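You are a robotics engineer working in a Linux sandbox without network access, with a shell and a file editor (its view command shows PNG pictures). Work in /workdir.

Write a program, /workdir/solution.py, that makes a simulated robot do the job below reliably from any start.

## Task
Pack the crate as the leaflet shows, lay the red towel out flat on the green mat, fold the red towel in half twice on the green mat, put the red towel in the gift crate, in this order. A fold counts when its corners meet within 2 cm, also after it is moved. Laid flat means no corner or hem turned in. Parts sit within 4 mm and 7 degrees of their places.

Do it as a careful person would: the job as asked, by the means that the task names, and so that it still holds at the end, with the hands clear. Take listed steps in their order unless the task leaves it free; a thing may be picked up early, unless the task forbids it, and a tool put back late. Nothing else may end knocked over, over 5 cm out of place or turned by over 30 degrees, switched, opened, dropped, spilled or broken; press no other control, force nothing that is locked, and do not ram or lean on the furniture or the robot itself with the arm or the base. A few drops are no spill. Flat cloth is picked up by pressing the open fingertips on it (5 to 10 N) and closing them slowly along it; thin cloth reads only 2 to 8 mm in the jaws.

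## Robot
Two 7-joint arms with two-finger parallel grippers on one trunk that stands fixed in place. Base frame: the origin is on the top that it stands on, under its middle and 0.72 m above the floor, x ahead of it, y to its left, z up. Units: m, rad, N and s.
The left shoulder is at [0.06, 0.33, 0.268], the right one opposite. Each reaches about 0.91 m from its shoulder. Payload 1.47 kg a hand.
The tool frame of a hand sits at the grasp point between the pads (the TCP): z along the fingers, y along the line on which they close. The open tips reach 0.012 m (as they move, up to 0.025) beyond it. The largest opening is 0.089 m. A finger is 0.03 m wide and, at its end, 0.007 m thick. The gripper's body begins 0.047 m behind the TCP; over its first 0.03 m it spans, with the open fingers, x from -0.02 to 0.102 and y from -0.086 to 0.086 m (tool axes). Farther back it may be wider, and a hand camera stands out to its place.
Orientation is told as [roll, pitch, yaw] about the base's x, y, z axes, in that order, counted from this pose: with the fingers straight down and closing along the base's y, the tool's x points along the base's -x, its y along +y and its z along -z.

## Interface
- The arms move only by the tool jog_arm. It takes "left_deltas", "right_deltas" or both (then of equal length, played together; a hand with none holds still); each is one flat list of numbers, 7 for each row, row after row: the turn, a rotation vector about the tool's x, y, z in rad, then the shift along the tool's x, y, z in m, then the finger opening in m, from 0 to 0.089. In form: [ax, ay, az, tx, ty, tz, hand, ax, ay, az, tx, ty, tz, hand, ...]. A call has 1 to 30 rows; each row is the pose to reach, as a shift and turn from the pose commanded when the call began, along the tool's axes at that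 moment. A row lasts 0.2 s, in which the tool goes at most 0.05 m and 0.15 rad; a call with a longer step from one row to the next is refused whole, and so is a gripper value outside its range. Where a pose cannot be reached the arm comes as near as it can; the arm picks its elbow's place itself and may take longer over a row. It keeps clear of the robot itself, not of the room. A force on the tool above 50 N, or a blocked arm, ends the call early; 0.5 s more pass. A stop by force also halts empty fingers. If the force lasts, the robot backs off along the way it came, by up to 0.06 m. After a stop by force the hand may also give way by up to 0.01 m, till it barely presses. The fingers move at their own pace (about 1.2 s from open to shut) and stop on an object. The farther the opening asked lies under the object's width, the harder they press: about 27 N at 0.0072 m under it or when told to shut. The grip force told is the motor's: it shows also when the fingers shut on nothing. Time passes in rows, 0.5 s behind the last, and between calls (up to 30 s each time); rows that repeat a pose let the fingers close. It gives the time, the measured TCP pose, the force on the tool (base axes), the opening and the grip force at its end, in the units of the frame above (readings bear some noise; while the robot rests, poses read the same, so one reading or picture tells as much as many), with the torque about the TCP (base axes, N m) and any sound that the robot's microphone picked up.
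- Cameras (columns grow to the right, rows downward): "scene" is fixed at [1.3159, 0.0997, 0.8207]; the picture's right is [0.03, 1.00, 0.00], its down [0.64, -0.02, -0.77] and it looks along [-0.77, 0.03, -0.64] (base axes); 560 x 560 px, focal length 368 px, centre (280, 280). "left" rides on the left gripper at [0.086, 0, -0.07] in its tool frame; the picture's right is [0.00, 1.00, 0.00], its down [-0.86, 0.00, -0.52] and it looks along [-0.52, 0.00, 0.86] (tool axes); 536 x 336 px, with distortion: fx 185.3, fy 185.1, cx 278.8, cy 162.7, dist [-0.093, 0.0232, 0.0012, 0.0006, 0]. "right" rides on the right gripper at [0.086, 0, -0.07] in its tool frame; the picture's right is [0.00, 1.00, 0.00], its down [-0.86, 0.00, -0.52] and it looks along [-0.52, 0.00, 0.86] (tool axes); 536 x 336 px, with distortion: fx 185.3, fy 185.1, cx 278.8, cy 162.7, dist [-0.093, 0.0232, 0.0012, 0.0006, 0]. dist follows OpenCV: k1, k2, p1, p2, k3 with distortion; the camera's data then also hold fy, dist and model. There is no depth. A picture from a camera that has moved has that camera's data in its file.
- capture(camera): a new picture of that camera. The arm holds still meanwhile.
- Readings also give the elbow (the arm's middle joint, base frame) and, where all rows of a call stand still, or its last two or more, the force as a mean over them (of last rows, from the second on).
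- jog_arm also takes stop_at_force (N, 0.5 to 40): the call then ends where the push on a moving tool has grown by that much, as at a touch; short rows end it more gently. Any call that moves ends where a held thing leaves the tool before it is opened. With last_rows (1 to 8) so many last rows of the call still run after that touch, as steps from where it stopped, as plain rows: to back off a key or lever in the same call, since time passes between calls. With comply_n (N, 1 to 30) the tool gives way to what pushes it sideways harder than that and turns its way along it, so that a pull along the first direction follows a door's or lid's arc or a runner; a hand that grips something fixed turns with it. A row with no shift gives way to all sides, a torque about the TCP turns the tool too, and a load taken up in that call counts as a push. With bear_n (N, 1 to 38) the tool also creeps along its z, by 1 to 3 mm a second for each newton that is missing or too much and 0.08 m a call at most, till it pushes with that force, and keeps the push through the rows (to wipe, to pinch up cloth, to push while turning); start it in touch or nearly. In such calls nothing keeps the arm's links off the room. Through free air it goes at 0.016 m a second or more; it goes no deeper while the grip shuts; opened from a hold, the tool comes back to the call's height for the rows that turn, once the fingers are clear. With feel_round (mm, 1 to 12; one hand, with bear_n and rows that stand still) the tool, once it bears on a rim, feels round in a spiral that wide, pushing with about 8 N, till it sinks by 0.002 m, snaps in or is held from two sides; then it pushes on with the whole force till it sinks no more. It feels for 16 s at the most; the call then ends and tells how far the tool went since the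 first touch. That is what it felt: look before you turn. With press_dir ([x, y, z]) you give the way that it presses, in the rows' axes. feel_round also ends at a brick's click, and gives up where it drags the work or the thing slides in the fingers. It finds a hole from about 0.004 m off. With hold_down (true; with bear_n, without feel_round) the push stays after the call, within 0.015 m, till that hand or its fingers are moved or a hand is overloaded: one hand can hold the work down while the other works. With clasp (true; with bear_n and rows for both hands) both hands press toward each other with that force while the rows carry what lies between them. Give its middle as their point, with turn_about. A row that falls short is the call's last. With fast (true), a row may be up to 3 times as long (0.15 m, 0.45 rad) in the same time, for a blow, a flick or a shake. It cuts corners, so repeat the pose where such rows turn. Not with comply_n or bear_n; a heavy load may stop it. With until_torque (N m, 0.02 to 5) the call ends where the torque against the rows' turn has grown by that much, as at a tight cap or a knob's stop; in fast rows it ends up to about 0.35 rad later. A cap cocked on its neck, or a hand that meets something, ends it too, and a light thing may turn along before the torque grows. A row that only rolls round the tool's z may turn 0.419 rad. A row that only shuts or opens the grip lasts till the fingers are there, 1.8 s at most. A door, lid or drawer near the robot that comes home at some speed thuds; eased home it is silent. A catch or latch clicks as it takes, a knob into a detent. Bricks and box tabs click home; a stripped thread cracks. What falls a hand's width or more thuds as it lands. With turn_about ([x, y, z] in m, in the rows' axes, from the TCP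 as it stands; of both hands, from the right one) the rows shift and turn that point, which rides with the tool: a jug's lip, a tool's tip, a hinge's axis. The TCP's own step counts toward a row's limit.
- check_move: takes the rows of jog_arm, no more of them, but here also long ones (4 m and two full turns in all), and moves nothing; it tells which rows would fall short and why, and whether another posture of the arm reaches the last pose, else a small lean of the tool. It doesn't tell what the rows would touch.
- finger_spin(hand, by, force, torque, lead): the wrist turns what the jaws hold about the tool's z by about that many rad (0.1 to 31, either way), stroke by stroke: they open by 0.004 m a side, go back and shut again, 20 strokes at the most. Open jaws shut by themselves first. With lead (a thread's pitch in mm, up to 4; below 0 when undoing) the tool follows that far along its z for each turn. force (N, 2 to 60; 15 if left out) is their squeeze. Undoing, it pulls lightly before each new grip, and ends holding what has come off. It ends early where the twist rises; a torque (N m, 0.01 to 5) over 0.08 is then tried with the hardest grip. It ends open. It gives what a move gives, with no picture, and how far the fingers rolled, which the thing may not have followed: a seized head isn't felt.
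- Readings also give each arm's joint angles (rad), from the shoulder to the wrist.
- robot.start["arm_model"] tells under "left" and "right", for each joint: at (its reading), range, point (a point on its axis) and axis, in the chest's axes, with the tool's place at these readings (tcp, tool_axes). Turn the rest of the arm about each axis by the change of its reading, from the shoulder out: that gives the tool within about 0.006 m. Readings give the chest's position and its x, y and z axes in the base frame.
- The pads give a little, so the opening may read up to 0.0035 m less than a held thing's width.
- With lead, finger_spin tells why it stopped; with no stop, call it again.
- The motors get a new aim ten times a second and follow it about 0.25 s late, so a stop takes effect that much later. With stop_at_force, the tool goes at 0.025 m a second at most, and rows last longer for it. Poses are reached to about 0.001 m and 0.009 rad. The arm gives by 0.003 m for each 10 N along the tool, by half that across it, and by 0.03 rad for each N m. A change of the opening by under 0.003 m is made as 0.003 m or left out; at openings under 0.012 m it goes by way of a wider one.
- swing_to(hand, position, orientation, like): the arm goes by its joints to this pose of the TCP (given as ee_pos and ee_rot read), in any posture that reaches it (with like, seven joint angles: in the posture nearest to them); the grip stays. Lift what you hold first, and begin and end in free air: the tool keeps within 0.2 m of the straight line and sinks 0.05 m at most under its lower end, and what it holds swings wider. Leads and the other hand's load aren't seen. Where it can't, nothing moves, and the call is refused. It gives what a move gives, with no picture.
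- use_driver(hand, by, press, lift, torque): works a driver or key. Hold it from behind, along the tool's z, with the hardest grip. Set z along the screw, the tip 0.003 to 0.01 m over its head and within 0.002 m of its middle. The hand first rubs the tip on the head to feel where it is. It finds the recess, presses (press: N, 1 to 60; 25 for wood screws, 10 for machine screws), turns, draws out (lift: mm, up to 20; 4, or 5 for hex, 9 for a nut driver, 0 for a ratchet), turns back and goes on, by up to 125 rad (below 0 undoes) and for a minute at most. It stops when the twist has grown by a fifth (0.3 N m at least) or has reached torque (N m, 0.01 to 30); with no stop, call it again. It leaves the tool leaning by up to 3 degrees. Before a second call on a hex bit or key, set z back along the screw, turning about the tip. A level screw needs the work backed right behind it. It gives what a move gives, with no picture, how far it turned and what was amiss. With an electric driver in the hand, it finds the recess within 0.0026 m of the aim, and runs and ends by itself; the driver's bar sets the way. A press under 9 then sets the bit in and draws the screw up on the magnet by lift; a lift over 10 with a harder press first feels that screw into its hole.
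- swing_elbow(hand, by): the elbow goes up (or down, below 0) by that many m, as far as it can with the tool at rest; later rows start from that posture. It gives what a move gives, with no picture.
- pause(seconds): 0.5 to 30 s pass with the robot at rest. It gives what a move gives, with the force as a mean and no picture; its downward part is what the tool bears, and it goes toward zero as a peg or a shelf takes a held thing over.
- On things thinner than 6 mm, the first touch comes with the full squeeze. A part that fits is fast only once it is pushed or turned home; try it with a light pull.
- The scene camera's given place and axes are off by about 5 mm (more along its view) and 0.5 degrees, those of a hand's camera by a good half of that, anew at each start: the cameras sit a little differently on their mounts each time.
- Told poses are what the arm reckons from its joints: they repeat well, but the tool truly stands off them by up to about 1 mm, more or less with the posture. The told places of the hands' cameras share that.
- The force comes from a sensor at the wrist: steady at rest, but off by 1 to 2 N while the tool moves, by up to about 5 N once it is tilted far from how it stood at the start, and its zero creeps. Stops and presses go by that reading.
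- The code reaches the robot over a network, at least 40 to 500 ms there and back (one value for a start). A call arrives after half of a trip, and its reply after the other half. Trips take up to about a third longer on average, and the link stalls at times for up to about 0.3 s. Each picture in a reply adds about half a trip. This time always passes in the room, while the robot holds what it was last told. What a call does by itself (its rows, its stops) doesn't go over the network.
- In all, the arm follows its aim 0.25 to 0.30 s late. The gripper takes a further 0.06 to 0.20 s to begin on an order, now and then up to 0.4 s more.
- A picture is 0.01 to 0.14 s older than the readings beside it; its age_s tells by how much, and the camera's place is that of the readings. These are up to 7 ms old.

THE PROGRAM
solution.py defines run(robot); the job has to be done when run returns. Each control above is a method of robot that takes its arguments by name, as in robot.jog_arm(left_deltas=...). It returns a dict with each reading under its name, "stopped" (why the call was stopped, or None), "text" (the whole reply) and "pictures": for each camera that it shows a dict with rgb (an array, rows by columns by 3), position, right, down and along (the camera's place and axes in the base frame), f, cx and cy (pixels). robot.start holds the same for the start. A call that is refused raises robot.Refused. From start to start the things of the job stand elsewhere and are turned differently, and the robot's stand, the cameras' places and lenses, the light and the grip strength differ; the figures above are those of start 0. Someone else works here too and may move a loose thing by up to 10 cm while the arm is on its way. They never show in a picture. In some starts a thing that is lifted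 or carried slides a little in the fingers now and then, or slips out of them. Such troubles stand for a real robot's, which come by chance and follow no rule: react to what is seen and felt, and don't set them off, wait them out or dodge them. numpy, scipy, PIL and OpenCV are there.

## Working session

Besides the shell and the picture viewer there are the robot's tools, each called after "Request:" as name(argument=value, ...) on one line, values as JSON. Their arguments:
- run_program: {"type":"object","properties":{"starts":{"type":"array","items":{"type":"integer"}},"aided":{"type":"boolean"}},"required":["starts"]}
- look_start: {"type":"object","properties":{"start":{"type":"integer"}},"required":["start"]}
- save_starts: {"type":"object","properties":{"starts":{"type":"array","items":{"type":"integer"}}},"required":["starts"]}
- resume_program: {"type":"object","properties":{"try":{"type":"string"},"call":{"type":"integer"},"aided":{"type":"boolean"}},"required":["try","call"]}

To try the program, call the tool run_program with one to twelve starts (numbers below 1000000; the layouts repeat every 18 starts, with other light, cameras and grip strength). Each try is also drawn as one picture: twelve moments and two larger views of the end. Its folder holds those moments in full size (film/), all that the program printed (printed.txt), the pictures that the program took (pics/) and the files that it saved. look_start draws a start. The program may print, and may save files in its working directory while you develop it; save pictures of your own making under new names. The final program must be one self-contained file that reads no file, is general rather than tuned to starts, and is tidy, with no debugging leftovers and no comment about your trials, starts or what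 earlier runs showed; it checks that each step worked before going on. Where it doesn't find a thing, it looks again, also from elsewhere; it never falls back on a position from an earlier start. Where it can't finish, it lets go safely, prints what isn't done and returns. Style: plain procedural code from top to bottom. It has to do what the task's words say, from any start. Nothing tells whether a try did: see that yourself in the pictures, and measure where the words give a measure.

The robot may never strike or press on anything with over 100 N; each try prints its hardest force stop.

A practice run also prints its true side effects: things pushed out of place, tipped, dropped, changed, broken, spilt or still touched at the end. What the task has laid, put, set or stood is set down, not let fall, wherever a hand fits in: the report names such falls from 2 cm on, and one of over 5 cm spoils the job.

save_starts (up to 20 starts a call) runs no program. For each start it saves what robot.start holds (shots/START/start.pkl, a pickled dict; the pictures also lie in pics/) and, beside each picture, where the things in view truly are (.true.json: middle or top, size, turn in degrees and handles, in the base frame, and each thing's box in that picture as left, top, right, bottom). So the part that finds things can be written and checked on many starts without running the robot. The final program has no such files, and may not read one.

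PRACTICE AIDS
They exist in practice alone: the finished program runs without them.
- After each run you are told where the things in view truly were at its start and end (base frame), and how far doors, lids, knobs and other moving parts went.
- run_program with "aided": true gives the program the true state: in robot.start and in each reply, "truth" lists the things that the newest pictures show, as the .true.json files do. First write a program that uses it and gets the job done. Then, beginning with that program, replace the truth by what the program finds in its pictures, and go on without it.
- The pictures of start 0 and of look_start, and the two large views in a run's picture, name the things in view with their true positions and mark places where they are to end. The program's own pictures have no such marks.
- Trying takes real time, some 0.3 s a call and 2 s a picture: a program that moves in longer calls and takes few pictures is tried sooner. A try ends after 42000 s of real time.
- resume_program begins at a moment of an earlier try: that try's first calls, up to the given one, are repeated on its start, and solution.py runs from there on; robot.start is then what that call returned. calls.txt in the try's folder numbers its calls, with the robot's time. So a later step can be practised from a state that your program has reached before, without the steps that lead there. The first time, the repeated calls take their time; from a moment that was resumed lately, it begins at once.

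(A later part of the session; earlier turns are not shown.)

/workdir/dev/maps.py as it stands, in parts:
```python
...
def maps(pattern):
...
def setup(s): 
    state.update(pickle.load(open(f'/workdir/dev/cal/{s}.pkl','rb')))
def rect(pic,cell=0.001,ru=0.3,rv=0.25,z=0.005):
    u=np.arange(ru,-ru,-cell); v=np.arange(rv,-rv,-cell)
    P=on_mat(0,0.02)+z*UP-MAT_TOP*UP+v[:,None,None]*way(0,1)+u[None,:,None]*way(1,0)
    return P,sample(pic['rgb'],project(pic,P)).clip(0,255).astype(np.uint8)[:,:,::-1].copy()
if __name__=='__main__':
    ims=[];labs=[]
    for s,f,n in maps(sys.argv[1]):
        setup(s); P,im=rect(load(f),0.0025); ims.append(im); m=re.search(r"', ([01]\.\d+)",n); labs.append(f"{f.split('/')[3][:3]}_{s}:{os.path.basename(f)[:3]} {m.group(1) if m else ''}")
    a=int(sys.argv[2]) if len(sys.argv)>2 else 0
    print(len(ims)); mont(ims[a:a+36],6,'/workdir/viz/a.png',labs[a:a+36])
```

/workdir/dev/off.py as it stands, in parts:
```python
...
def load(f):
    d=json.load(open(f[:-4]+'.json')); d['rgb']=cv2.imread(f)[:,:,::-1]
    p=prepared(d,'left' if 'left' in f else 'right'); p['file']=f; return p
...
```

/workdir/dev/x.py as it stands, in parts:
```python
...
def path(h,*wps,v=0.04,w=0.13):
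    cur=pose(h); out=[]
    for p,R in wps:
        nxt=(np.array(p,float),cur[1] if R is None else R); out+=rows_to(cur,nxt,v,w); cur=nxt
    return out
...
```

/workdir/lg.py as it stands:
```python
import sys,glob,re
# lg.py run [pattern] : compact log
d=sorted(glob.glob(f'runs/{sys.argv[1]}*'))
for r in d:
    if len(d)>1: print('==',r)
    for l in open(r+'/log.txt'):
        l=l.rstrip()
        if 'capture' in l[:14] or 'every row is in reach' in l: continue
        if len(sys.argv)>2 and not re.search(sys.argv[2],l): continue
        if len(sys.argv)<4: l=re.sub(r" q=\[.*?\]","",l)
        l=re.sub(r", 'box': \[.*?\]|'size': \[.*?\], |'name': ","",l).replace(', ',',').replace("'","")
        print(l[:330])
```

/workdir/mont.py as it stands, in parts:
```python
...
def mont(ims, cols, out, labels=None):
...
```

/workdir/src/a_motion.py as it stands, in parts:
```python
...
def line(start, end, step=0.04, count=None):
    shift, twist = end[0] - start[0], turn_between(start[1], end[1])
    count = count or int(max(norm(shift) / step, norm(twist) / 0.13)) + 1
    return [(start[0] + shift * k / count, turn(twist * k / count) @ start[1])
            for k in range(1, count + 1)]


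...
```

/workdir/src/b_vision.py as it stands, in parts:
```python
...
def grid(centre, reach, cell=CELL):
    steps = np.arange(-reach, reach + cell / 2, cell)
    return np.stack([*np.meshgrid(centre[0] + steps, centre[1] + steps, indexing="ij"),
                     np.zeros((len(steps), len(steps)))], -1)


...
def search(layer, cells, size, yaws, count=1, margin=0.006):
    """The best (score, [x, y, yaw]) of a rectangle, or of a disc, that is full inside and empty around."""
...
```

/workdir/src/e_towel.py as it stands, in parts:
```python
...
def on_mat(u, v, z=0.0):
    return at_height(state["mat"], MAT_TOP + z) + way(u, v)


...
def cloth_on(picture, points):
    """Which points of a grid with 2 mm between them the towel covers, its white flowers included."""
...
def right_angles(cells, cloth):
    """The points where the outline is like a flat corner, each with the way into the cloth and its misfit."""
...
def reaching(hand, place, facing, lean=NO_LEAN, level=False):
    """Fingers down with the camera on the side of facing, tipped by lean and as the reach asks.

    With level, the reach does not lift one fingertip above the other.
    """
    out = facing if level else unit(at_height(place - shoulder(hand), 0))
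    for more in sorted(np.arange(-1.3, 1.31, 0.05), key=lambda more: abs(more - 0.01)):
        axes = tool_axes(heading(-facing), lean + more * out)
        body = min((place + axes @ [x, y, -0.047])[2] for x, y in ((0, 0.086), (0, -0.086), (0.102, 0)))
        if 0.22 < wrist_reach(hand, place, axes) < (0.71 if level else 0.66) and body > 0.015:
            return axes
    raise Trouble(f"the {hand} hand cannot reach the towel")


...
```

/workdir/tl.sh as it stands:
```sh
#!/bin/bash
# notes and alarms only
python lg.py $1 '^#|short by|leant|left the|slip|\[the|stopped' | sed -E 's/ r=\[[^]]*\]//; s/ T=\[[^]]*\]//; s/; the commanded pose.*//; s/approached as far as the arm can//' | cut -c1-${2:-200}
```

Request:
run_program(starts=[9,10,12,13,15,16], aided=true)

```text
start 9: the program ran to its end; ended at 531 s after 277 calls; force stops 0; side effects: gc towel is still touched; picture: runs/075_start9/film.png
truly, at the start (base frame, m): long divider middle [0.544, 0.056, 0.031], turned -135.0 degrees; short divider middle [0.47, 0.067, 0.031], turned -135.0 degrees; short divider middle [0.428, 0.11, 0.031], turned -135.0 degrees; greeting board middle [0.527, 0.166, 0.049], turned 135.0 degrees; tea tin middle [0.614, 0.022, 0.035], turned -127.0 degrees; candle tin middle [0.75, 0.1, 0.031], turned 111.0 degrees; cocoa tin middle [0.626, 0.264, 0.033], turned -144.0 degrees; red towel middle [0.357, 0.331, 0.022], its own corners [[0.366, 0.36, 0.01], [0.264, 0.35, 0.004], [0.426, 0.299, 0.045], [0.482, 0.302, 0.004]], 24% lying open; green mat top [0.29, 0.368, 0.003], turned 135.0 degrees; gift crate top [0.064, 0.686, 0.005], turned 135.0 degrees; gift crate leaflet middle [0.344, -0.117, 0.133], turned 139.0 degrees; gift crate middle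 [0.032, 0.654, 0.021], turned 135.0 degrees
truly, at the end (base frame, m): long divider middle [0.544, 0.056, 0.031], turned -135.0 degrees; short divider middle [0.47, 0.067, 0.031], turned -135.0 degrees; short divider middle [0.428, 0.11, 0.031], turned -135.0 degrees; greeting board middle [0.527, 0.166, 0.049], turned 135.0 degrees; tea tin middle [0.614, 0.022, 0.035], turned -127.0 degrees; candle tin middle [0.75, 0.1, 0.031], turned 111.0 degrees; cocoa tin middle [0.626, 0.264, 0.033], turned -144.0 degrees; red towel middle [0.271, 0.349, 0.01], its own corners [[0.219, 0.108, 0.02], [0.424, 0.422, 0.012], [0.214, 0.594, 0.013], [0.398, 0.266, 0.004]], 57% lying open; green mat top [0.29, 0.368, 0.003], turned 135.0 degrees; gift crate top [0.064, 0.686, 0.005], turned 135.0 degrees; gift crate leaflet middle [0.344, -0.117, 0.133], turned 139.0 degrees; gift crate middle [0.032, 0.654, 0.021], turned 135.0 degrees; blue t-shirt middle [0.058, -0.149, 0.035], its own corners (two of the hem, then the upper outer ends) [[0.03, -0.185, 0.003], [0.064, -0.161, 0.001], [0.142, -0.167, 0.001], [-0.028, -0.091, 0.001]], the middle of its top edge [0.086, -0.101, 0.007], 21% lying open
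Once more: the right hand did not get hold of the towel

start 10: the program ran to its end; ended at 570 s after 287 calls; force stops 0; side effects: gc towel is still touched; picture: runs/075_start10/film.png
truly, at the start (base frame, m): long divider middle [0.544, 0.057, 0.031], turned -135.0 degrees; short divider middle [0.47, 0.067, 0.031], turned -135.0 degrees; short divider middle [0.428, 0.11, 0.031], turned -135.0 degrees; greeting board middle [0.527, 0.166, 0.049], turned 135.0 degrees; tea tin middle [0.698, 0.023, 0.035], turned -17.0 degrees; candle tin middle [0.696, 0.172, 0.031], turned -133.0 degrees; cocoa tin middle [0.628, 0.218, 0.033], turned 141.0 degrees; red towel middle [0.251, 0.411, 0.026], its own corners [[0.287, 0.428, 0.011], [0.181, 0.509, 0.004], [0.306, 0.351, 0.048], [0.359, 0.316, 0.004]], 22% lying open; green mat top [0.29, 0.368, 0.003], turned 135.0 degrees; gift crate top [0.064, 0.686, 0.005], turned 135.0 degrees; gift crate leaflet middle [0.331, -0.102, 0.133], turned 136.0 degrees
truly, at the end (base frame, m): long divider middle [0.544, 0.057, 0.031], turned -135.0 degrees; short divider middle [0.47, 0.067, 0.031], turned -135.0 degrees; short divider middle [0.428, 0.11, 0.031], turned -135.0 degrees; greeting board middle [0.527, 0.166, 0.049], turned 135.0 degrees; tea tin middle [0.698, 0.023, 0.035], turned -17.0 degrees; candle tin middle [0.696, 0.172, 0.031], turned -133.0 degrees; cocoa tin middle [0.628, 0.218, 0.033], turned 141.0 degrees; red towel middle [0.196, 0.353, 0.021], its own corners [[0.311, 0.368, 0.004], [0.166, 0.551, 0.015], [0.19, 0.474, 0.031], [0.222, 0.118, 0.03]], 36% lying open; green mat top [0.29, 0.368, 0.003], turned 135.0 degrees; gift crate top [0.064, 0.686, 0.005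], turned 135.0 degrees; gift crate middle [0.032, 0.654, 0.021], turned 135.0 degrees; gift crate leaflet middle [0.33, -0.103, 0.133], turned 136.0 degrees; blue t-shirt middle [0.059, -0.149, 0.035], its own corners (two of the hem, then the upper outer ends) [[0.03, -0.185, 0.003], [0.064, -0.161, 0.001], [0.142, -0.167, 0.001], [-0.028, -0.091, 0.001]], the middle of its top edge [0.086, -0.101, 0.007], 21% lying open
Once more: the right hand did not get hold of the towel

start 12: the program ran to its end; ended at 222 s after 109 calls; force stops 0; side effects: gc towel is still touched; picture: runs/075_start12/film.png
truly, at the start (base frame, m): long divider middle [0.544, 0.056, 0.031], turned -135.0 degrees; short divider middle [0.47, 0.067, 0.031], turned -135.0 degrees; short divider middle [0.428, 0.11, 0.031], turned -135.0 degrees; greeting board middle [0.527, 0.166, 0.049], turned 135.0 degrees; tea tin middle [0.547, -0.038, 0.035], turned 168.0 degrees; candle tin middle [0.695, 0.024, 0.031], turned 128.0 degrees; cocoa tin middle [0.612, 0.247, 0.033], turned -96.0 degrees; red towel middle [0.29, 0.318, 0.024], its own corners [[0.321, 0.336, 0.004], [0.21, 0.337, 0.004], [0.337, 0.259, 0.027], [0.419, 0.232, 0.004]], 23% lying open; green mat top [0.29, 0.368, 0.003], turned 135.0 degrees; gift crate top [0.064, 0.686, 0.005], turned 135.0 degrees; gift crate leaflet middle [0.379, -0.135, 0.133], turned 139.0 degrees
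truly, at the end (base frame, m): long divider middle [0.544, 0.056, 0.031], turned -135.0 degrees; short divider middle [0.47, 0.067, 0.031], turned -135.0 degrees; short divider middle [0.428, 0.11, 0.031], turned -135.0 degrees; greeting board middle [0.527, 0.166, 0.049], turned 135.0 degrees; tea tin middle [0.547, -0.038, 0.035], turned 168.0 degrees; candle tin middle [0.695, 0.024, 0.031], turned 128.0 degrees; cocoa tin middle [0.612, 0.247, 0.033], turned -96.0 degrees; red towel middle [0.326, 0.351, 0.268], its own corners [[0.294, 0.361, 0.11], [0.352, 0.348, 0.465], [0.25, 0.321, 0.292], [0.364, 0.404, 0.05]], 13% lying open; green mat top [0.29, 0.368, 0.003], turned 135.0 degrees; gift crate top [0.064, 0.686, 0.005], turned 135.0 degrees
Once more: no corner of the towel is in reach

start 13: the program ran to its end; ended at 403 s after 215 calls; force stops 0; side effects: none; picture: runs/075_start13/film.png
truly, at the start (base frame, m): long divider middle [0.544, 0.056, 0.031], turned -135.0 degrees; short divider middle [0.47, 0.067, 0.031], turned -135.0 degrees; short divider middle [0.428, 0.11, 0.031], turned -135.0 degrees; greeting board middle [0.527, 0.166, 0.049], turned 135.0 degrees; tea tin middle [0.661, 0.059, 0.035], turned -73.0 degrees; candle tin middle [0.694, 0.203, 0.031], turned -126.0 degrees; cocoa tin middle [0.61, 0.27, 0.033], turned -108.0 degrees; red towel middle [0.269, 0.386, 0.025], its own corners [[0.279, 0.375, 0.004], [0.181, 0.463, 0.009], [0.311, 0.311, 0.047], [0.346, 0.314, 0.004]], 20% lying open; green mat top [0.29, 0.368, 0.003], turned 135.0 degrees; gift crate leaflet middle [0.409, -0.148, 0.133], turned 136.0 degrees
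truly, at the end (base frame, m): long divider middle [0.544, 0.056, 0.031], turned -135.0 degrees; short divider middle [0.47, 0.067, 0.031], turned -135.0 degrees; short divider middle [0.428, 0.11, 0.031], turned -135.0 degrees; greeting board middle [0.527, 0.166, 0.049], turned 135.0 degrees; tea tin middle [0.661, 0.059, 0.035], turned -73.0 degrees; candle tin middle [0.694, 0.203, 0.031], turned -126.0 degrees; cocoa tin middle [0.61, 0.27, 0.033], turned -108.0 degrees; red towel middle [0.282, 0.351, 0.007], its own corners [[0.236, 0.582, 0.004], [0.5, 0.288, 0.004], [0.293, 0.118, 0.01], [0.145, 0.41, 0.03]], 88% lying open; green mat top [0.29, 0.368, 0.003], turned 135.0 degrees; gift crate top [0.064, 0.686, 0.005], turned 135.0 degrees; gift crate leaflet middle [0.409, -0.148, 0.133], turned 136.0 degrees
Once more: the towel hangs in a bunch

start 15: the program ran to its end; ended at 408 s after 210 calls; force stops 0; side effects: none; picture: runs/075_start15/film.png
truly, at the start (base frame, m): long divider middle [0.544, 0.057, 0.031], turned -135.0 degrees; short divider middle [0.47, 0.067, 0.031], turned -135.0 degrees; short divider middle [0.428, 0.11, 0.031], turned -135.0 degrees; greeting board middle [0.527, 0.166, 0.049], turned 135.0 degrees; tea tin middle [0.567, 0.003, 0.035], turned 98.0 degrees; candle tin middle [0.682, 0.178, 0.031], turned -45.0 degrees; cocoa tin middle [0.608, 0.266, 0.033], turned 116.0 degrees; red towel middle [0.324, 0.374, 0.022], its own corners [[0.344, 0.394, 0.006], [0.254, 0.425, 0.004], [0.362, 0.321, 0.033], [0.409, 0.277, 0.004]], 27% lying open; green mat top [0.29, 0.368, 0.003], turned 135.0 degrees; gift crate top [0.064, 0.686, 0.005], turned 135.0 degrees; gift crate leaflet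 middle [0.378, -0.153, 0.133], turned 140.0 degrees
truly, at the end (base frame, m): long divider middle [0.544, 0.057, 0.031], turned -135.0 degrees; short divider middle [0.47, 0.067, 0.031], turned -135.0 degrees; short divider middle [0.428, 0.11, 0.031], turned -135.0 degrees; greeting board middle [0.527, 0.166, 0.049], turned 135.0 degrees; tea tin middle [0.567, 0.003, 0.035], turned 98.0 degrees; candle tin middle [0.682, 0.178, 0.031], turned -45.0 degrees; cocoa tin middle [0.608, 0.266, 0.033], turned 116.0 degrees; red towel middle [0.196, 0.345, 0.009], its own corners [[0.11, 0.493, 0.01], [0.229, 0.136, 0.031], [0.331, 0.249, 0.005], [0.153, 0.56, 0.012]], 44% lying open; green mat top [0.29, 0.368, 0.003], turned 135.0 degrees; gift crate top [0.081, 0.682, 0.005], turned 140.0 degrees; gift crate middle [0.052, 0.647, 0.021], turned 140.0 degrees; gift crate leaflet middle [0.378, -0.153, 0.133], turned 140.0 degrees
Once more: the left hand did not get hold of the towel
Once more: the left hand did not get hold of the towel
Once more: the left hand did not get hold of the towel
Once more: the left hand did not get hold of the towel

start 16: the program ran to its end; ended at 588 s after 279 calls; force stops 0; side effects: gc towel is still touched; picture: runs/075_start16/film.png
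truly, at the start (base frame, m): long divider middle [0.544, 0.056, 0.031], turned -135.0 degrees; short divider middle [0.47, 0.067, 0.031], turned -135.0 degrees; short divider middle [0.428, 0.11, 0.031], turned -135.0 degrees; greeting board middle [0.527, 0.166, 0.049], turned 135.0 degrees; tea tin middle [0.686, 0.038, 0.035], turned 82.0 degrees; candle tin middle [0.783, 0.156, 0.031], turned 81.0 degrees; cocoa tin middle [0.554, -0.029, 0.033], turned -95.0 degrees; red towel middle [0.318, 0.314, 0.026], its own corners [[0.338, 0.298, 0.004], [0.245, 0.392, 0.004], [0.336, 0.247, 0.035], [0.406, 0.223, 0.004]], 22% lying open; green mat top [0.29, 0.368, 0.003], turned 135.0 degrees; gift crate top [0.064, 0.686, 0.005], turned 135.0 degrees; gift crate leaflet middle [0.41, -0.147, 0.133], turned 136.0 degrees
truly, at the end (base frame, m): long divider middle [0.544, 0.056, 0.031], turned -135.0 degrees; short divider middle [0.47, 0.067, 0.031], turned -135.0 degrees; short divider middle [0.428, 0.11, 0.031], turned -135.0 degrees; greeting board middle [0.527, 0.166, 0.049], turned 135.0 degrees; tea tin middle [0.686, 0.038, 0.035], turned 82.0 degrees; candle tin middle [0.783, 0.156, 0.031], turned 81.0 degrees; cocoa tin middle [0.554, -0.029, 0.033], turned -95.0 degrees; red towel middle [0.203, 0.332, 0.019], its own corners [[0.222, 0.105, 0.037], [0.251, 0.444, 0.018], [0.146, 0.516, 0.004], [0.165, 0.304, 0.004]], 29% lying open; green mat top [0.29, 0.368, 0.003], turned 135.0 degrees; gift crate top [0.064, 0.686, 0.005], turned 135.0 degrees; gift crate middle [0.032, 0.654, 0.021], turned 135.0 degrees; blue t-shirt middle [0.058, -0.149, 0.035], its own corners (two of the hem, then the upper outer ends) [[0.03, -0.185, 0.003], [0.064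, -0.161, 0.001], [0.142, -0.167, 0.001], [-0.028, -0.091, 0.001]], the middle of its top edge [0.086, -0.101, 0.007], 21% lying open; gift crate leaflet middle [0.41, -0.147, 0.133], turned 136.0 degrees
Once more: the hanging corner was missed
```

```bash
cd /workdir; for s in 9 10 12; do echo "=== $s"; ./tl.sh 075_start$s 150 | grep -v "force on the tool ch\|# crate\|# mat" | uniq | sed -E 's/^# (map|laid|taut [0-9.]+|lowest \S+ [0-9.]{5})[0-9]* /\1 /'; done
```

```text
=== 9
map ((-59,48,7) (6,-31,1) (-145,47,42) (-182,89,1),0.24,0.06)
37 jog_a t=67.0 (8) l n=16 p=[0.4829,0.2828,0.0199] F=[-0.2,-0.1,0.8] w=0.0749 g=0.2 {stop_at_force: 3.0} ["stopped in row 11 (left hand): the force o
# gathered left (-197,76,2) 0.0029 13.8
lowest (-225,0,446) 0.394 ((-176,4,569) (-221,29,409) (-103,6,526) (-185,3,827),0.15,0.84)
taut 0.364 ((-55,130,154) (-291,-109,336) (-179,-16,260) (-37,200,351),0.24,0.409)
laid ((-83,127,1) (-166,-228,16) (-155,-88,1) (85,48,2),0.46,0.062)
map ((-83,127,1) (-167,-229,17) (-155,-88,1) (90,46,3),0.5,0.067)
83 jog_a t=152.4 (17) l n=16 p=[0.4296,0.3936,0.0212] F=[-0.4,-0.8,1.5] w=0.0749 g=0.2 {stop_at_force: 3.0} ["stopped in row 10 (left hand): the force
# gathered left (-80,116,2) 0.0023 15.1
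taut 0.37 ((37,231,418) (-240,-36,395) (-224,-29,291) (9,169,190),0.2,0.457)
laid ((218,13,104) (-149,-93,81) (-192,-87,1) (140,109,3),0.5,0.141)
map ((140,20,3) (-169,-223,15) (-202,-151,1) (100,107,1),0.54,0.067)
# hem (-201,-151,2) (102,106,2)
113 jog_a t=206.9 (8) l n=16 p=[0.2841,0.4994,0.0199] F=[0.1,-0.2,0.5] w=0.0749 g=0.0 {stop_at_force: 3.0} ["stopped in row 11 (left hand): the force 
115 jog_a t=213.0 (5) l n=1 p=[0.2842,0.5,0.0323] F=[0.2,-0.1,-0.4] w=0.0137 g=0.1  [stopped in row 1 (left hand): the held thing left the tool
# gathered left (97,89,2) 0.0016 23.1
120 jog_a t=223.3 (11) r n=16 p=[0.3122,0.1311,0.0217] F=[-0.2,-0.9,1.8] w=0.0749 g=0.1 {stop_at_force: 3.0} ["stopped in row 10 (right hand): the for
# gathered right (-183,-152,2) 0.0029 23.3
taut 0.38 ((182,76,115) (-194,-5,110) (-200,-8,335) (156,124,323),0.17,0.352)
laid ((178,136,1) (-217,122,1) (-206,-61,9) (163,-64,4),0.78,0.034)
map ((178,136,1) (-217,122,1) (-207,-70,12) (144,-112,44),0.87,0.047)
# spread (-18,15,0) [0.3784 0.2574] 0.968 [0.0078 0.0095 0.0053 0.0121]
150 jog_a t=281.2 (7) l n=12 p=[0.1245,0.422,0.0325] F=[-1.2,0.0,0.3] w=0.0 g=18.5 {stop_at_force: 3.0} ["stopped in row 6 (left hand): the force on t
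# smoothed left (155,-101,0) ((178,136,1) (-217,122,1) (-207,-70,12) (147,-113,42),0.87,0.045)
156 jog_a t=294.1 (8) r n=12 p=[0.3578,0.1381,0.0271] F=[0.2,-0.8,1.2] w=0.0 g=18.8 {stop_at_force: 3.0} ["stopped in row 7 (right hand): the force on
# smoothed right (-214,-122,0) ((170,136,1) (-223,93,1) (-197,-114,28) (147,-113,42),0.83,0.045)
map ((170,136,1) (-223,93,1) (-197,-114,28) (147,-113,42),0.83,0.045)
# spread (-18,3,0) [0.3755 0.2538] 0.947 [0.0067 0.0021 0.0056 0.0104]
map ((170,136,1) (-223,93,1) (-197,-114,28) (147,-113,42),0.83,0.045)
167 jog_a t=317.5 (10) l n=16 p=[0.4972,0.2808,0.0201] F=[-0.3,0.1,0.5] w=0.0749 g=0.0 {stop_at_force: 3.0} ["stopped in row 11 (left hand): the force
# gathered left (-208,82,2) 0.0115 22.6
lowest (-193,41,421) 0.448 ((-144,-12,481) (-161,10,865) (-139,-14,617) (-171,64,397),0.17,0.868)
taut 0.419 ((-183,-19,253) (-8,250,362) (-39,180,162) (-286,-78,283),0.22,0.382)
laid ((-164,-76,6) (134,85,19) (-64,173,14) (-182,-198,-2),0.57,0.038)
map ((-165,-76,5) (181,81,4) (-64,172,15) (-182,-199,-2),0.61,0.039)
# hem (-174,-192,2) (-68,174,2)
209 jog_a t=393.4 (5) l n=16 p=[0.4449,0.438,0.0198] F=[0.1,-0.2,0.8] w=0.0743 g=0.4 {stop_at_force: 3.0} ["stopped in row 11 (left hand): the force o
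# gathered left (-60,158,2) 0.0029 22.7
218 jog_a t=415.8 (13) r n=16 p=[0.2736,0.1272,0.0214] F=[-0.4,-0.5,1.5] w=0.0749 g=0.1 {stop_at_force: 3.0} ["stopped in row 9 (right hand): the forc
220 jog_a t=421.1 (6) r n=1 p=[0.273,0.1261,0.0311] F=[0.0,-0.6,0.6] w=0.0137 g=0.0  [stopped in row 1 (right hand): the held thing left the tool
# gathered right (-159,-182,2) 0.0 19.0
# TROUBLE the right hand did not get hold of the towel ((-165,-76,5) (177,91,1) (-58,156,36) (-180,-198,-2),0.57,0.039)
map ((-174,75,2) (-34,76,1) (170,77,11) (-132,11,1),0.34,0.046)
242 jog_a t=461.2 (2) l n=16 p=[0.2227,0.5278,0.0202] F=[0.2,0.0,0.7] w=0.0749 g=0.2 {stop_at_force: 3.0} ["stopped in row 11 (left hand): the force o
243 jog_a t=463.6 (4) l n=15 p=[0.2237,0.5278,0.0254] F=[-0.2,-0.2,-0.1] w=0.0524 g=0.0 {bear_n: 6.5} [stopped in row 7 (left hand): the held thing le
# gathered left (160,65,2) 0.0029 23.0
lowest (-108,13,415) 0.453 ((-104,19,404) (-99,-16,642) (-161,10,886) (-190,-21,507),0.08,0.889)
taut 0.403 ((-289,-81,355) (-105,183,199) (-33,224,365) (-177,50,218),0.17,0.396)
laid ((-134,-235,12) (-55,133,14) (108,60,20) (-148,4,1),0.5,0.051)
# FAILED Trouble(the towel could not be laid flat) [(run,8),(lay_out,1422)]
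=== 10
map ((45,40,8) (177,23,1) (-23,-1,45) (-86,12,1),0.22,0.06)
38 jog_a t=73.9 (3) l n=16 p=[0.1851,0.4938,0.0219] F=[-0.1,-0.2,0.3] w=0.0747 g=0.3 {stop_at_force: 3.0} ["stopped in row 10 (left hand): the force o
# gathered left (161,14,2) 0.0039 28.0
lowest (-120,11,396) 0.351 ((-143,11,419) (-178,1,753) (-115,21,565) (-116,18,378),0.12,0.761)
taut 0.302 ((-185,62,164) (-88,153,344) (-119,92,304) (-297,-89,365),0.15,0.417)
laid ((-177,8,8) (47,-11,3) (-10,-34,1) (-145,-237,23),0.4,0.064)
map ((-177,8,9) (44,21,11) (-11,-33,1) (-145,-237,28),0.46,0.058)
82 jog_a t=161.7 (18) l n=16 p=[0.4042,0.2557,0.0204] F=[-0.2,-0.5,0.7] w=0.0753 g=0.5 {stop_at_force: 3.0} ["stopped in row 11 (left hand): the force
# gathered left (-160,0,2) 0.0024 27.7
taut 0.241 ((-51,134,416) (-77,108,66) (-246,-83,104) (-226,-54,417),0.12,0.446)
laid ((78,-37,150) (23,179,1) (-221,109,5) (-170,-76,154),0.61,0.18)
map ((-23,-22,37) (-4,144,2) (-254,29,-2) (-141,-238,28),0.62,0.053)
108 jog_a t=218.9 (23) l n=16 p=[0.3875,0.4498,0.0204] F=[-0.2,-0.2,0.7] w=0.0747 g=0.5 {stop_at_force: 3.0} ["stopped in row 11 (left hand): the forc
# gathered left (-11,127,2) 0.0024 19.1
taut 0.465 ((-102,75,220) (93,296,412) (-48,151,229) (-221,-67,413),0.22,0.447)
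laid ((-186,4,7) (155,120,17) (-117,103,1) (-146,-231,24),0.55,0.048)
map ((-186,4,7) (158,112,3) (-118,103,1) (-140,-238,29),0.55,0.052)
144 jog_a t=284.3 (18) l n=16 p=[0.4277,0.3596,0.0205] F=[-0.2,-0.4,0.7] w=0.0744 g=0.3 {stop_at_force: 3.0} ["stopped in row 11 (left hand): the forc
# gathered left (-103,90,2) 0.0024 20.4
taut 0.341 ((-40,123,325) (40,168,175) (16,203,403) (-221,-60,415),0.19,0.441)
laid ((86,-21,15) (135,120,3) (187,-1,89) (-143,-119,103),0.29,0.126)
map ((6,-25,18) (107,115,1) (133,-10,8) (-140,-238,28),0.32,0.051)
# hem (-129,-184,2) (107,114,2)
175 jog_a t=344.2 (12) l n=16 p=[0.2863,0.4973,0.0287] F=[0.0,-0.5,1.3] w=0.0465 g=0.8 {stop_at_force: 3.0} ["stopped in row 9 (left hand): the force 
# gathered left (94,89,2) 0.0033 28.3
184 jog_a t=368.1 (17) r n=16 p=[0.2495,0.1751,0.0279] F=[-0.3,0.1,1.2] w=0.0459 g=0.1 {stop_at_force: 3.0} ["stopped in row 10 (right hand): the forc
# gathered right (-107,-165,2) 0.0 22.5
# TROUBLE the right hand did not get hold of the towel ((16,-9,16) (98,105,6) (144,-12,17) (-133,-226,-1),0.34,0.039)
map ((-151,78,5) (166,76,1) (9,15,1) (-206,14,1),0.37,0.052)
209 jog_a t=419.8 (9) l n=16 p=[0.2123,0.4809,0.022] F=[-0.4,-0.5,0.6] w=0.0753 g=0.5 {stop_at_force: 3.0} ["stopped in row 9 (left hand): the force o
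# gathered left (135,24,2) 0.0024 18.4
lowest (-190,-26,452) 0.360 ((-209,24,534) (-174,25,831) (-156,52,670) (-187,-28,451),0.11,0.855)
taut 0.431 ((-181,54,150) (-39,244,353) (-60,170,207) (-284,-74,365),0.19,0.391)
laid ((-185,19,1) (103,78,10) (-46,134,1) (-129,-225,21),0.54,0.046)
map ((-185,19,1) (104,88,5) (-47,132,1) (-129,-225,25),0.55,0.048)
263 jog_a t=521.0 (14) l n=16 p=[0.3973,0.4255,0.0219] F=[-0.6,-0.7,1.4] w=0.0747 g=0.8 {stop_at_force: 3.0} ["stopped in row 10 (left hand): the forc
# gathered left (-35,116,2) 0.0024 28.0
taut 0.368 ((-49,107,262) (50,183,286) (35,228,414) (-206,-57,415),0.23,0.435)
laid ((47,35,1) (231,52,3) (215,13,100) (-127,-124,101),0.3,0.116)
# FAILED Trouble(the towel could not be laid flat) [(run,8),(lay_out,1422)]
=== 12
map ((-45,-1,1) (35,-78,1) (-110,-44,24) (-187,-5,1),0.23,0.061)
32 jog_a t=66.5 (7) l n=16 p=[0.4073,0.2455,0.0216] F=[0.1,0.2,1.0] w=0.0751 g=0.1 {stop_at_force: 3.0} ["stopped in row 10 (left hand): the force on 
# gathered left (-169,-6,2) 0.0024 19.8
lowest (-190,78,413) 0.458 ((-249,-41,633) (-187,75,412) (-261,-4,511) (-169,12,878),0.14,0.881)
taut 0.439 ((-61,178,160) (-279,-67,354) (-169,15,211) (-8,260,360),0.2,0.396)
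laid ((-67,169,1) (-125,-221,10) (-180,-22,1) (134,92,16),0.53,0.051)
map ((-67,168,1) (-124,-221,14) (-180,-22,1) (170,122,1),0.54,0.055)
81 jog_a t=168.3 (13) l n=16 p=[0.4371,0.4428,0.0199] F=[-0.1,-0.4,0.9] w=0.0748 g=0.0 {stop_at_force: 3.0} ["stopped in row 11 (left hand): the force
# gathered left (-52,156,2) 0.0019 27.5
taut 0.413 ((62,249,406) (-199,-51,405) (-217,-50,221) (49,224,170),0.12,0.446)
laid ((125,74,11) (-125,-220,9) (-270,-127,6) (-46,202,3),0.79,0.045)
map ((124,74,20) (-125,-220,15) (-270,-127,6) (-46,202,2),0.79,0.051)
# TROUBLE no corner of the towel is in reach ((124,74,20) (-125,-220,15) (-270,-127,6) (-46,202,2),0.79,0.051)
109 jog_a t=222.0 (13) r n=12 p=[0.3427,0.3314,0.4813] F=[0.1,-0.3,-1.2] w=0.0016 g=27.5  [right hand out of reach,: row 9 (row 9: the arm would meet 
# FAILED Trouble(the right arm could not go where it was sent) [(run,8),(lay_out,1421),(put_down,1141),(drag_out,1153)]
```

```bash
cd /workdir/dev; cat > rows.py <<'EOF'
from maps import *
state['shoulder']={'left':np.array([.06,.33,.268]),'right':np.array([.06,-.33,.268])}
def draw(s,f,C=0.002,ru=0.3,rv=0.25):
    setup(s); pic=load(f); P,im=rect(pic,C,ru,rv)
    cells=grid(on_mat(0,0.02),0.4,MAP_CELL)+0.005*UP; cloth=cloth_on(pic,cells)
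    px=lambda p:(int(round((ru-(p-on_mat(0,0.02))@way(1,0))/C)),int(round((rv-(p-on_mat(0,0.02))@way(0,1))/C)))
    for tip,inward,m in right_angles(cells,cloth):
        if m<0.25: cv2.line(im,px(tip),px(tip+0.02*inward),(255,0,0),1,cv2.LINE_AA); cv2.putText(im,'%d'%(m*100),px(tip),0,0.35,(0,0,0),1)
    return im
if __name__=='__main__':
    ims=[];labs=[]; a=int(sys.argv[2]) if len(sys.argv)>2 else 0; cols=int(sys.argv[3]) if len(sys.argv)>3 else 5
    L=[x for x in maps(sys.argv[1]) if len(sys.argv)<5 or re.search(sys.argv[4],x[2])]; print(len(L))
    for s,f,n in L[a:a+28]:
        ims.append(draw(s,f)); labs.append(f"{f.split('/')[3][:3]}_{s}:{os.path.basename(f)[:3]}")
    mont(ims,cols,'/workdir/viz/a.png',labs)
EOF
python rows.py '075_start[19]' 0 7 >/dev/null; python rows.py '075_start*' 0 7
```

```text
38
```

View /workdir/viz/a.png

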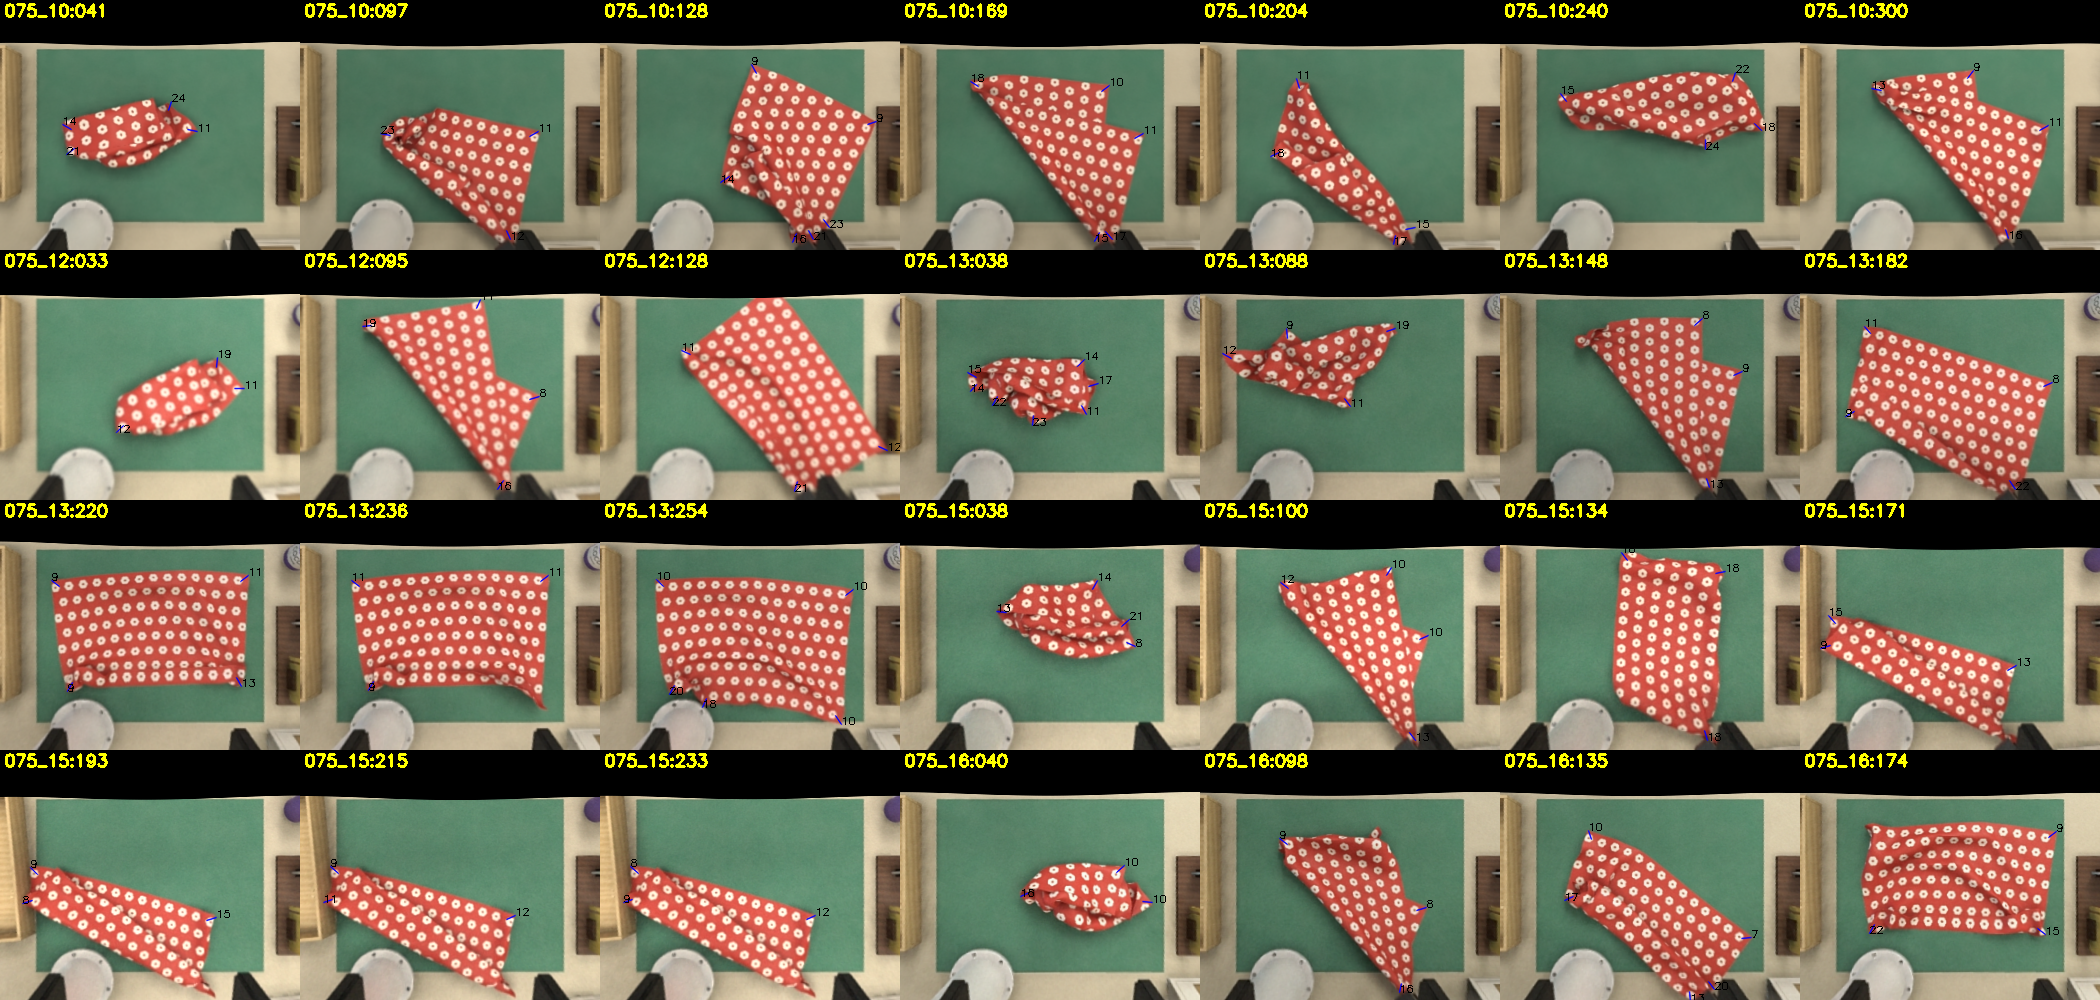

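```bash
cd /workdir; cat > tt.sh <<'EOF'
#!/bin/bash
# towel notes only
./tl.sh $1 400 | grep -v "the force on\|# crate\|# mat" | uniq | sed -E 's/^# //; s/^(lowest \S+ [0-9.]{5})[0-9]* /\1 /; s/^([0-9]+) jog_a (t=\S+).* ([lr]) n=.*held thing left.*/\1 \2 \3 left-the-tool/' | cut -c1-${2:-150}
EOF
chmod +x tt.sh; for s in 13 15 16; do echo "=== $s"; ./tt.sh 075_start$s; done; cd dev; python rows.py '075_start*' 28 5
```

```text
=== 13
map ((13,-3,1) (144,-10,6) (-55,-25,44) (-78,1,1),0.2,0.071)
gathered left (-79,-1,2) 0.008 28.0
lowest (-207,-42,460) 0.272 ((-223,-11,448) (-132,45,441) (-129,30,712) (-231,54,712),0.09,0.729)
TROUBLE the towel hangs in a bunch ((-223,-11,448) (-132,45,441) (-129,30,712) (-231,54,712),0.09,0.729)
map ((-94,107,1) (9,-21,1) (202,56,76) (127,114,4),0.27,0.079)
gathered left (126,96,2) 0.002 26.9
lowest (-204,50,413) 0.456 ((-136,-10,633) (-209,45,406) (-155,71,498) (-171,16,881),0.14,0.884)
taut 0.428 ((-162,203,184) (-286,-74,353) (-175,74,157) (-18,248,359),0.26,0.387)
laid ((-105,136,1) (-133,-228,9) (-184,31,1) (125,83,15),0.53,0.046)
map ((-105,135,1) (-133,-228,13) (-185,30,1) (127,70,40),0.54,0.046)
gathered left (-91,123,2) 0.0024 20.5
taut 0.354 ((19,226,399) (-210,-53,402) (-188,-68,158) (69,206,195),0.14,0.433)
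laid ((200,18,83) (-132,-122,89) (-178,48,3) (157,124,1),0.6,0.115)
map ((170,11,5) (-132,-228,14) (-204,7,1) (173,120,1),0.77,0.04)
hem (-204,7,2) (172,120,2)
gathered left (147,107,2) 0.0024 27.7
164 t=307.8 r left-the-tool
gathered right (-176,10,2) 0.0027 20.3
taut 0.331 ((164,27,113) (-204,-50,119) (-192,7,339) (126,106,319),0.2,0.356)
laid ((197,112,1) (-197,122,1) (-172,-50,8) (161,-75,3),0.77,0.032)
map ((198,112,1) (-197,122,1) (-187,-54,9) (162,-70,5),0.79,0.03)
spread (-2,13,0) [0.3779 0.2242] 0.996 [0.0099 0.0091 0.0069 0.009 ]
smoothed left (169,-104,0) ((198,112,1) (-197,122,1) (-187,-54,10) (162,-70,4),0.79,0.03)
smoothed right (-196,-143,0) ((198,112,1) (-197,122,1) (-179,-135,30) (162,-70,4),0.8,0.038)
map ((198,112,1) (-197,122,1) (-179,-135,30) (162,-70,4),0.8,0.038)
spread (-2,12,0) [0.3795 0.2349] 0.964 [0.0148 0.0001 0.0098 0.0048]
smoothed left (188,-116,0) ((198,112,1) (-197,122,1) (-179,-135,30) (162,-70,4),0.8,0.038)
smoothed right (-184,-153,0) ((190,113,1) (-205,92,1) (-179,-175,7) (156,-70,18),0.87,0.039)
map ((190,113,1) (-205,92,1) (-179,-175,7) (132,-73,27),0.88,0.036)
spread (-4,-14,0) [0.3829 0.2557] 0.965 [0.0152 0.0031 0.0093 0.0057]
FAILED KeyError(stop) [(run,8),(lay_out,1409)]
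=== 15
map ((-20,57,3) (66,15,1) (-84,18,30) (-148,20,1),0.27,0.063)
gathered left (-155,-15,2) 0.0025 20.7
lowest (-174,69,424) 0.418 ((-175,14,573) (-166,69,421) (-153,-59,535) (-194,4,817),0.15,0.845)
taut 0.379 ((-78,112,183) (-278,-73,337) (-148,41,207) (-31,231,334),0.2,0.382)
laid ((-65,113,1) (-138,-216,0) (-156,2,1) (100,63,1),0.44,0.04)
map ((-65,113,1) (-137,-219,3) (-156,1,1) (98,89,1),0.46,0.04)
gathered left (-140,-8,2) 0.0028 15.1
taut 0.24 ((-72,49,106) (-199,-33,398) (-48,124,402) (-23,82,58),0.11,0.426)
laid ((-86,129,24) (-136,-81,135) (72,-47,136) (47,168,7),0.48,0.161)
map ((-85,129,23) (-134,-205,11) (35,-93,1) (47,165,1),0.6,0.037)
gathered left (-133,124,2) 0.0031 15.0
taut 0.374 ((74,224,394) (-199,-32,403) (-170,-33,259) (76,243,279),0.19,0.437)
laid ((244,-11,80) (-113,-112,78) (-104,-63,1) (248,56,6),0.33,0.122)
map ((215,-37,12) (-135,-204,11) (-113,-55,2) (236,38,8),0.42,0.031)
hem (-132,-61,2) (242,39,2)
gathered left (231,25,2) 0.0 16.9
TROUBLE the left hand did not get hold of the towel ((216,-39,7) (-121,-207,28) (-113,-55,2) (234,39,9),0.44,0.031)
map ((216,-39,7) (-121,-207,28) (-113,-55,2) (234,39,9),0.44,0.031)
gathered left (227,24,2) 0.0 17.1
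TROUBLE the left hand did not get hold of the towel ((216,-39,7) (-121,-207,28) (-113,-55,2) (233,38,9),0.44,0.031)
map ((216,-39,7) (-121,-207,28) (-113,-55,2) (233,38,9),0.44,0.031)
hem (-131,-60,2) (238,38,2)
gathered left (225,25,2) 0.0 17.5
TROUBLE the left hand did not get hold of the towel ((216,-39,7) (-121,-207,28) (-113,-55,2) (233,38,9),0.44,0.031)
map ((216,-39,7) (-121,-207,28) (-113,-55,2) (233,38,9),0.44,0.031)
hem (-131,-60,2) (238,38,2)
gathered left (225,25,2) 0.0 17.1
TROUBLE the left hand did not get hold of the towel ((216,-39,7) (-121,-207,28) (-113,-55,2) (233,39,9),0.44,0.031)
FAILED Trouble(the towel could not be laid flat) [(run,8),(lay_out,1422)]
=== 16
map ((-83,-16,1) (49,-15,1) (-118,-53,32) (-185,-21,1),0.22,0.074)
38 t=80.6 l left-the-tool
gathered left (-185,-33,2) 0.0029 27.9
lowest (-226,25,455) 0.418 ((-175,21,613) (-225,34,445) (-146,15,555) (-183,5,865),0.15,0.877)
taut 0.389 ((-39,144,162) (-291,-82,355) (-154,3,241) (-27,225,345),0.25,0.404)
laid ((-34,119,8) (-139,-235,14) (-154,-44,1) (103,64,2),0.39,0.06)
map ((-54,116,12) (-139,-236,18) (-154,-44,1) (112,66,1),0.44,0.063)
gathered left (-51,97,2) 0.0029 27.7
taut 0.346 ((29,221,424) (-217,-60,405) (-228,-45,253) (18,192,202),0.17,0.455)
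laid ((204,8,109) (-140,-124,92) (-182,-45,1) (153,93,18),0.52,0.138)
map ((151,9,16) (-138,-235,17) (-206,-104,1) (124,110,4),0.57,0.063)
hem (-202,-103,2) (125,110,2)
gathered left (104,91,2) 0.0023 28.5
125 t=264.8 r left-the-tool
gathered right (-176,-92,2) 0.0023 28.6
taut 0.33 ((167,42,115) (-214,-40,113) (-194,7,340) (127,97,324),0.25,0.356)
laid ((168,116,6) (-214,107,1) (-172,-49,6) (156,-81,12),0.71,0.038)
map ((168,116,5) (-214,107,1) (-181,-44,3) (159,-53,3),0.73,0.033)
spread (-15,15,0) [0.3679 0.2133] 0.991 [0.0087 0.0044 0.0041 0.0083]
map ((168,116,5) (-214,107,1) (-181,-44,3) (159,-53,3),0.73,0.033)
gathered left (-198,96,2) 0.0023 18.2
lowest (-166,65,421) 0.447 ((-144,-24,493) (-168,11,877) (-234,-5,618) (-133,72,411),0.15,0.88)
TROUBLE the hanging corner was missed ((-135,12,492) (-168,11,877) (-231,4,617) (-131,95,414),0.16,0.88)
map ((-163,20,11) (181,45,2) (-59,129,4) (-79,-18,1),0.35,0.043)
gathered left (-51,112,2) 0.0029 27.3
lowest (-110,-2,416) 0.451 ((-100,6,408) (-156,35,609) (-160,14,879) (-164,-25,519),0.11,0.882)
taut 0.402 ((-292,-84,370) (-59,153,175) (-33,228,369) (-205,58,236),0.15,0.408)
laid ((-139,-235,28) (-55,136,17) (107,61,25) (-137,-17,22),0.49,0.06)
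map ((-138,-235,33) (-54,135,17) (185,126,3) (-137,-17,22),0.53,0.065)
gathered left (-47,124,2) 0.0016 25.2
taut 0.374 ((-217,-66,419) (37,235,409) (54,194,184) (-94,112,362),0.18,0.458)
laid ((-139,-124,108) (221,16,94) (162,124,1) (49,-27,46),0.33,0.138)
map ((-138,-235,34) (162,9,5) (128,128,1) (5,-52,17),0.39,0.065)
gathered left (62,59,2) 0.0023 18.1
taut 0.347 ((-211,-70,419) (11,89,226) (42,213,338) (-29,70,385),0.21,0.459)
laid ((-138,-131,109) (95,30,17) (218,-6,24) (77,-108,40),0.2,0.138)
FAILED Trouble(the towel could not be laid flat) [(run,8),(lay_out,1422)]
38
```

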